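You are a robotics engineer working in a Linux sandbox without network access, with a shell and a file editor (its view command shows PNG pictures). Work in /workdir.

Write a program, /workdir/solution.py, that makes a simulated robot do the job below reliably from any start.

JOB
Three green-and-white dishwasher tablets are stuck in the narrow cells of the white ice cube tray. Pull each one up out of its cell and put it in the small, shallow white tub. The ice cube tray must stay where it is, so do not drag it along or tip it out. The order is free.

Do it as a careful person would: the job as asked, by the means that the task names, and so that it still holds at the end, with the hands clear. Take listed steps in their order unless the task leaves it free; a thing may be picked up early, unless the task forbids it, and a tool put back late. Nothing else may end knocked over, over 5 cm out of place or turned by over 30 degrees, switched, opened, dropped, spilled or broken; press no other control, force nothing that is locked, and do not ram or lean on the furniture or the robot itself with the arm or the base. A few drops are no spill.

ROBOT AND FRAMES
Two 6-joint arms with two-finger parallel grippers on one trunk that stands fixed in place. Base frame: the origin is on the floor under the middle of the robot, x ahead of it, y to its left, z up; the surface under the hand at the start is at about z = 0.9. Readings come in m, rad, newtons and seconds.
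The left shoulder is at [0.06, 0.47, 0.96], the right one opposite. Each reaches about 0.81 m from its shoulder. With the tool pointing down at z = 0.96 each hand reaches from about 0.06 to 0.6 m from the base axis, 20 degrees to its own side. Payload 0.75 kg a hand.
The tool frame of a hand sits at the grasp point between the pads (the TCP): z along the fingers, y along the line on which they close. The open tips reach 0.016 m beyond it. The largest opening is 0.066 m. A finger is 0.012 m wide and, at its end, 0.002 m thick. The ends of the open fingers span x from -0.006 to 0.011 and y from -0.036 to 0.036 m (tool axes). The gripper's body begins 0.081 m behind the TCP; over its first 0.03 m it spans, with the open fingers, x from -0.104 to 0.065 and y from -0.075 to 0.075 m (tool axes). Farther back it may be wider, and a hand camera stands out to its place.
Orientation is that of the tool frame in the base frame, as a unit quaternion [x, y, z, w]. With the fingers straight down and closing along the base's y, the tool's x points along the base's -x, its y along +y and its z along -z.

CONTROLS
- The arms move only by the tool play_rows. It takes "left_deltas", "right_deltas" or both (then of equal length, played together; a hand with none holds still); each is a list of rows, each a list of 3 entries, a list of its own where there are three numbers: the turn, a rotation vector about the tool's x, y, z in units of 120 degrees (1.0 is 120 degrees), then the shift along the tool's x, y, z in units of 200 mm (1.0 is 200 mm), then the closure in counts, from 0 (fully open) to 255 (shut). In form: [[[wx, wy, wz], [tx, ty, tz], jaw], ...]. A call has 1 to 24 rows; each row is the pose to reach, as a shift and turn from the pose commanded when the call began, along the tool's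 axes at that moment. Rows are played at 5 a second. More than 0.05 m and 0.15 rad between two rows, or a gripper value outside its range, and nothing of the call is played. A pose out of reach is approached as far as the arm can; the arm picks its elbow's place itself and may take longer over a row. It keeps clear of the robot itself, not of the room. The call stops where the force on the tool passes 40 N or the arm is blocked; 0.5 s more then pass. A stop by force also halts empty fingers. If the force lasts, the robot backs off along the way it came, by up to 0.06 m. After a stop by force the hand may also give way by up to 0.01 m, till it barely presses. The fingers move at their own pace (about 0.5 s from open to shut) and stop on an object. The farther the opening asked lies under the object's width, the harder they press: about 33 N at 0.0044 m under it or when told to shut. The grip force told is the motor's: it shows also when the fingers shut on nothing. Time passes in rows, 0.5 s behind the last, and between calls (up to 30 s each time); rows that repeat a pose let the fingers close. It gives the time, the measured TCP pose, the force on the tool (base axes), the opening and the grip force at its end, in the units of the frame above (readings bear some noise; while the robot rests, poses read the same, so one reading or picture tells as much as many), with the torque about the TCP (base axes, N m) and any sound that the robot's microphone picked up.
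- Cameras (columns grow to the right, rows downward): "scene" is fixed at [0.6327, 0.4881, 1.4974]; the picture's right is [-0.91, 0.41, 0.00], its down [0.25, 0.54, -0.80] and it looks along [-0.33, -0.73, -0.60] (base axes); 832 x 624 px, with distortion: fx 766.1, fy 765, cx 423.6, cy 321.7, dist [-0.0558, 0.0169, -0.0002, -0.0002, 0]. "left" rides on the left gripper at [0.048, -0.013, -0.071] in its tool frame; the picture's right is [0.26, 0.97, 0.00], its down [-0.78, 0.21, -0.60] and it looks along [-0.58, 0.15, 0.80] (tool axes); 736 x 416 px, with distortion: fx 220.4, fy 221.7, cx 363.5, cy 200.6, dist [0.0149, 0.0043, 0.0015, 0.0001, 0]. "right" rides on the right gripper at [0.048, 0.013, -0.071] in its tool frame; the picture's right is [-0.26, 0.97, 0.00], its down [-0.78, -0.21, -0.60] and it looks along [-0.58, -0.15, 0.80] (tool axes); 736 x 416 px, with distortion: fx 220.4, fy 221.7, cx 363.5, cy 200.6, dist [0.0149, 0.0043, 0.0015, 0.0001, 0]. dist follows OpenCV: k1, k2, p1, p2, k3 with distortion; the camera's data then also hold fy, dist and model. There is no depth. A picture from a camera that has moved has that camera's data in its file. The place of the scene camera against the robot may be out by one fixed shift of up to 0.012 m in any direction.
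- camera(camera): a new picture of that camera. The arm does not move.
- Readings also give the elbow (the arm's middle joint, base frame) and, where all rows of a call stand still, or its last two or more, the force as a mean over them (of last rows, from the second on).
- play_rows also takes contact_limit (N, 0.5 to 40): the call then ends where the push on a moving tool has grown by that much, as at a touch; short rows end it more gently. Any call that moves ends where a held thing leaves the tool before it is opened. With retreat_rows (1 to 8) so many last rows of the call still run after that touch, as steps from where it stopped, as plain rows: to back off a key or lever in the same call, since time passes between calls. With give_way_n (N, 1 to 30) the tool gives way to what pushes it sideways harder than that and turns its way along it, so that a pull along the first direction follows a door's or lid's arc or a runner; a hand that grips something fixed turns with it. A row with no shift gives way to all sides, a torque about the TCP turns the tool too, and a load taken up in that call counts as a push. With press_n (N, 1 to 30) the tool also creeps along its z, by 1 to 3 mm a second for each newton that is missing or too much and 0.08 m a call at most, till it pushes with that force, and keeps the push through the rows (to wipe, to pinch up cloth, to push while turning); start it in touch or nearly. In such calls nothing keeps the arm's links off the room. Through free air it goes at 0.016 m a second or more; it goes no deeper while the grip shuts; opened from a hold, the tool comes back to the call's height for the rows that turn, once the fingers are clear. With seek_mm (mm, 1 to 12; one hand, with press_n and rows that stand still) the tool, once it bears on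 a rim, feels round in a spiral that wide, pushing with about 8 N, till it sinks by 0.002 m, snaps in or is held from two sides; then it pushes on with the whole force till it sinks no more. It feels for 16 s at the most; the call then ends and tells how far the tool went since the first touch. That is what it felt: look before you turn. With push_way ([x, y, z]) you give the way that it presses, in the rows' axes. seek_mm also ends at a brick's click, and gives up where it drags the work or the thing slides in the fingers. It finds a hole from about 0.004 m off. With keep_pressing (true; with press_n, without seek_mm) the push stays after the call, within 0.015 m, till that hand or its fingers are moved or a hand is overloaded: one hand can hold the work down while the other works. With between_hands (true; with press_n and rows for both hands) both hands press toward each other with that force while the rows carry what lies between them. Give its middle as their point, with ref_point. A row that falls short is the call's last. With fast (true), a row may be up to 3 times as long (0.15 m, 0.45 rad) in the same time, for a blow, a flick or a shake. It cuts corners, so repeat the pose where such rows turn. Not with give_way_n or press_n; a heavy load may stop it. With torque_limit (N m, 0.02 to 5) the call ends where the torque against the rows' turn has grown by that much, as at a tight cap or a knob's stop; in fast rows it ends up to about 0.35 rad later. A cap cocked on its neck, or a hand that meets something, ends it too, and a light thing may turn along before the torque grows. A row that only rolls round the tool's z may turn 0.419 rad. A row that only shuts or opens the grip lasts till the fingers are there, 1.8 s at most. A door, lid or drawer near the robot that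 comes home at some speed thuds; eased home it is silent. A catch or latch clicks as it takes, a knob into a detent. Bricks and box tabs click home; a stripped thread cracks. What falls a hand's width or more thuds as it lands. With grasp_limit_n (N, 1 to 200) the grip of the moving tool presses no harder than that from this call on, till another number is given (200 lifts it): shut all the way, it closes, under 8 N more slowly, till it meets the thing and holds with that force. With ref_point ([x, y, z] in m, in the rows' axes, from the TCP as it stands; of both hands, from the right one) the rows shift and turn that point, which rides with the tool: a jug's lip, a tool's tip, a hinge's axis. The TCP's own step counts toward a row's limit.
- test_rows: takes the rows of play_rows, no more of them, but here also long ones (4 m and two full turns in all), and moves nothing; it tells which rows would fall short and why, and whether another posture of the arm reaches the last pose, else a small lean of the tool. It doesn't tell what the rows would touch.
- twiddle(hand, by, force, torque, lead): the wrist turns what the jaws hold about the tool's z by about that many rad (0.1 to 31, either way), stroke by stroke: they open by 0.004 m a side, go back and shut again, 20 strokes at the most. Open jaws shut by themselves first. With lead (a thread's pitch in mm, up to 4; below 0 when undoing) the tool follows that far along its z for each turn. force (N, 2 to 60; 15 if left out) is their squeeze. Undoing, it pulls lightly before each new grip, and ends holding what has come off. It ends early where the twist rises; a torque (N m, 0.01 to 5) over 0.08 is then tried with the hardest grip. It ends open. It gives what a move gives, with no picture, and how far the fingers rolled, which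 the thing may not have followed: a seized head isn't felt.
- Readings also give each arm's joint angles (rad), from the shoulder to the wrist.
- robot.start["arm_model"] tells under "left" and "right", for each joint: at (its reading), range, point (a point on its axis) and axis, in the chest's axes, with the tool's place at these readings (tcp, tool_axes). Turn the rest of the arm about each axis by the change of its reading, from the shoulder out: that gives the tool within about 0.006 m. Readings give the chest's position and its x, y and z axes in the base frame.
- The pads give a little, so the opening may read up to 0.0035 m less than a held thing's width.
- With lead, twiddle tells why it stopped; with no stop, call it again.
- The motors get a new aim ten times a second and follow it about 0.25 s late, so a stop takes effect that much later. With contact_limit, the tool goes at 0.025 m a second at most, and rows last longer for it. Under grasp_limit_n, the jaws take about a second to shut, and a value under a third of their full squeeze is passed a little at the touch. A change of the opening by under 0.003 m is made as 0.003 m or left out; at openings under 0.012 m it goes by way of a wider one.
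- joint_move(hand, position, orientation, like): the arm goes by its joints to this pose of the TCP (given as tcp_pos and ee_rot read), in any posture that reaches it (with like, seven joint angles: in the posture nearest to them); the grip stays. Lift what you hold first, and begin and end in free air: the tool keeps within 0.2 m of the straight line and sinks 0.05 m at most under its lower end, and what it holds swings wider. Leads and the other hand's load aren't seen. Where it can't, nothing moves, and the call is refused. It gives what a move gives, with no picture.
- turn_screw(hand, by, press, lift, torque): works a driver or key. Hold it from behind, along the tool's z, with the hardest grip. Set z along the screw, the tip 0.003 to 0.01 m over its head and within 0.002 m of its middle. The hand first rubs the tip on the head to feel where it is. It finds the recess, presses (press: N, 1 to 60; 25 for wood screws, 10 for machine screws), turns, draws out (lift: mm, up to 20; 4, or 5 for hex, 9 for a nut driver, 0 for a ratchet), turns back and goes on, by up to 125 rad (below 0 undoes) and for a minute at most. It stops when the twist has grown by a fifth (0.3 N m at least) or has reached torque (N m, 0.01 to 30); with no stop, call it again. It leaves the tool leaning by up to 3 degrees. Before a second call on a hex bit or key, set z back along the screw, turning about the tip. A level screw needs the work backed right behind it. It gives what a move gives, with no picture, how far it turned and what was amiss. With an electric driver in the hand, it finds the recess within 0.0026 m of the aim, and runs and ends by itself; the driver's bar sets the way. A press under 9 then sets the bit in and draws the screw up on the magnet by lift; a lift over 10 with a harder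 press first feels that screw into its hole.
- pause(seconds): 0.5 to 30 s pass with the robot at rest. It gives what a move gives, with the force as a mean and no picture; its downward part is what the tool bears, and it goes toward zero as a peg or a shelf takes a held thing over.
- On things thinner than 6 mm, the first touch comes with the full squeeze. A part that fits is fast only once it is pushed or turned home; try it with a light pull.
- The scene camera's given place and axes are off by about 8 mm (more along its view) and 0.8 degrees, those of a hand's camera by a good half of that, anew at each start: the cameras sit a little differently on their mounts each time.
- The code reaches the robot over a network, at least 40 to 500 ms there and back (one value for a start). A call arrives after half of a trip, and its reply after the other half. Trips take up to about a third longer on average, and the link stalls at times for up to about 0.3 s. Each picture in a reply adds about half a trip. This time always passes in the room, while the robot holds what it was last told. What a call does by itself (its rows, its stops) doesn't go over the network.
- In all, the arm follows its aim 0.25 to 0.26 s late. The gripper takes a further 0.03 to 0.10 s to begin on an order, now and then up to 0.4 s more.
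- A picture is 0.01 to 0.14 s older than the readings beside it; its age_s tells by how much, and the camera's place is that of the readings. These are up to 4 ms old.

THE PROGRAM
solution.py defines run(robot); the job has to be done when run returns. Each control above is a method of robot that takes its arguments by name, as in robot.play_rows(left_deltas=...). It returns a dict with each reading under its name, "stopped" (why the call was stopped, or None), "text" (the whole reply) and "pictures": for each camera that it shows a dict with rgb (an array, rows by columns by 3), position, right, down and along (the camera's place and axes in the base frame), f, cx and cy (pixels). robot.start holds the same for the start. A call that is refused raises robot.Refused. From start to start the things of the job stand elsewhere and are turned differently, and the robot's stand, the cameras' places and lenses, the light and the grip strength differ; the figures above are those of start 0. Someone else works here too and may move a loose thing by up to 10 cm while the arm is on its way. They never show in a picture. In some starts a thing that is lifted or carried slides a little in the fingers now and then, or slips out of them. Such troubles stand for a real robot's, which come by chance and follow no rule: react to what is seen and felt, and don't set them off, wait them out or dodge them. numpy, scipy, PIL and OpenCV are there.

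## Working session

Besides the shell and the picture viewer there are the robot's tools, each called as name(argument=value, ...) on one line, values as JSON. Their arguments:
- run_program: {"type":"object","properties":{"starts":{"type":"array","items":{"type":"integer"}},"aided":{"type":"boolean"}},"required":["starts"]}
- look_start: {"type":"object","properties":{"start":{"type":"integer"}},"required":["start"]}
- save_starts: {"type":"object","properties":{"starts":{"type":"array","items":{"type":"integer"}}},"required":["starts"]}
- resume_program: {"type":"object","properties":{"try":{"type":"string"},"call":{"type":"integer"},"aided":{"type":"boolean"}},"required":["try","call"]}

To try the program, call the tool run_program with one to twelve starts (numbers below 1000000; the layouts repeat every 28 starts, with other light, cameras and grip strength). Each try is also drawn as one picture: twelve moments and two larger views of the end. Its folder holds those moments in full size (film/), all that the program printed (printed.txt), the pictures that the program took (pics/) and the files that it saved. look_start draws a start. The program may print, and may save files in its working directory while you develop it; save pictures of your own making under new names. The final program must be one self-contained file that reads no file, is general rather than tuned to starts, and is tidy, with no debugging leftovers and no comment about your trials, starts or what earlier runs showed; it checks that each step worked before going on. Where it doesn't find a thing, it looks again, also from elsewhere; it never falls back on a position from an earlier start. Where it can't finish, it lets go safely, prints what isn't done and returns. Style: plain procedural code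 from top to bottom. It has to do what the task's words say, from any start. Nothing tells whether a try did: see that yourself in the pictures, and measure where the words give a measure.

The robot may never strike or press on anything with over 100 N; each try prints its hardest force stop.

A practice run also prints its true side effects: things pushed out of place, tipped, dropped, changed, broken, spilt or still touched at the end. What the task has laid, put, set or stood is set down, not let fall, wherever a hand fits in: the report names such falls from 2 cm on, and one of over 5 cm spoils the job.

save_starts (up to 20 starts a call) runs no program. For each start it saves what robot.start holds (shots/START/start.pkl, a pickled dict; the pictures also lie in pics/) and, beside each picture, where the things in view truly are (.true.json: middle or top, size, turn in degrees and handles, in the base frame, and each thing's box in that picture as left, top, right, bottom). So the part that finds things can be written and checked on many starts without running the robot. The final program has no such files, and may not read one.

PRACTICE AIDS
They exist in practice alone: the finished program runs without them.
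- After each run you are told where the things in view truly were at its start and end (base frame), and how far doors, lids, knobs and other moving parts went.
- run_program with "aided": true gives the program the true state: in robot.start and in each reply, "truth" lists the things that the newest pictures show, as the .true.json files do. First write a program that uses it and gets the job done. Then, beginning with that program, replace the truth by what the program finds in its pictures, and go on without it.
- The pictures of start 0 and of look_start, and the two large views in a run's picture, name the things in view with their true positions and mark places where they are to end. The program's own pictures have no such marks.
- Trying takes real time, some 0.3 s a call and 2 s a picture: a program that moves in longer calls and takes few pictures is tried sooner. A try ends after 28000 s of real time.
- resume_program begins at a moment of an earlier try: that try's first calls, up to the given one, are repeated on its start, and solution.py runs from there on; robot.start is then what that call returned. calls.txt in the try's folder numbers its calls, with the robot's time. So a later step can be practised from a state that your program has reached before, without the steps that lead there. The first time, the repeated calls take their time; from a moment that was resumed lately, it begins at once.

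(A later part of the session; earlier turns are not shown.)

View /workdir/pics/m.png

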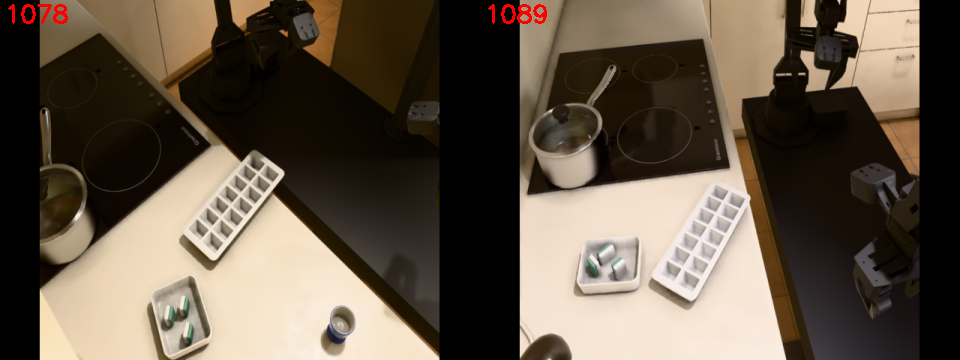

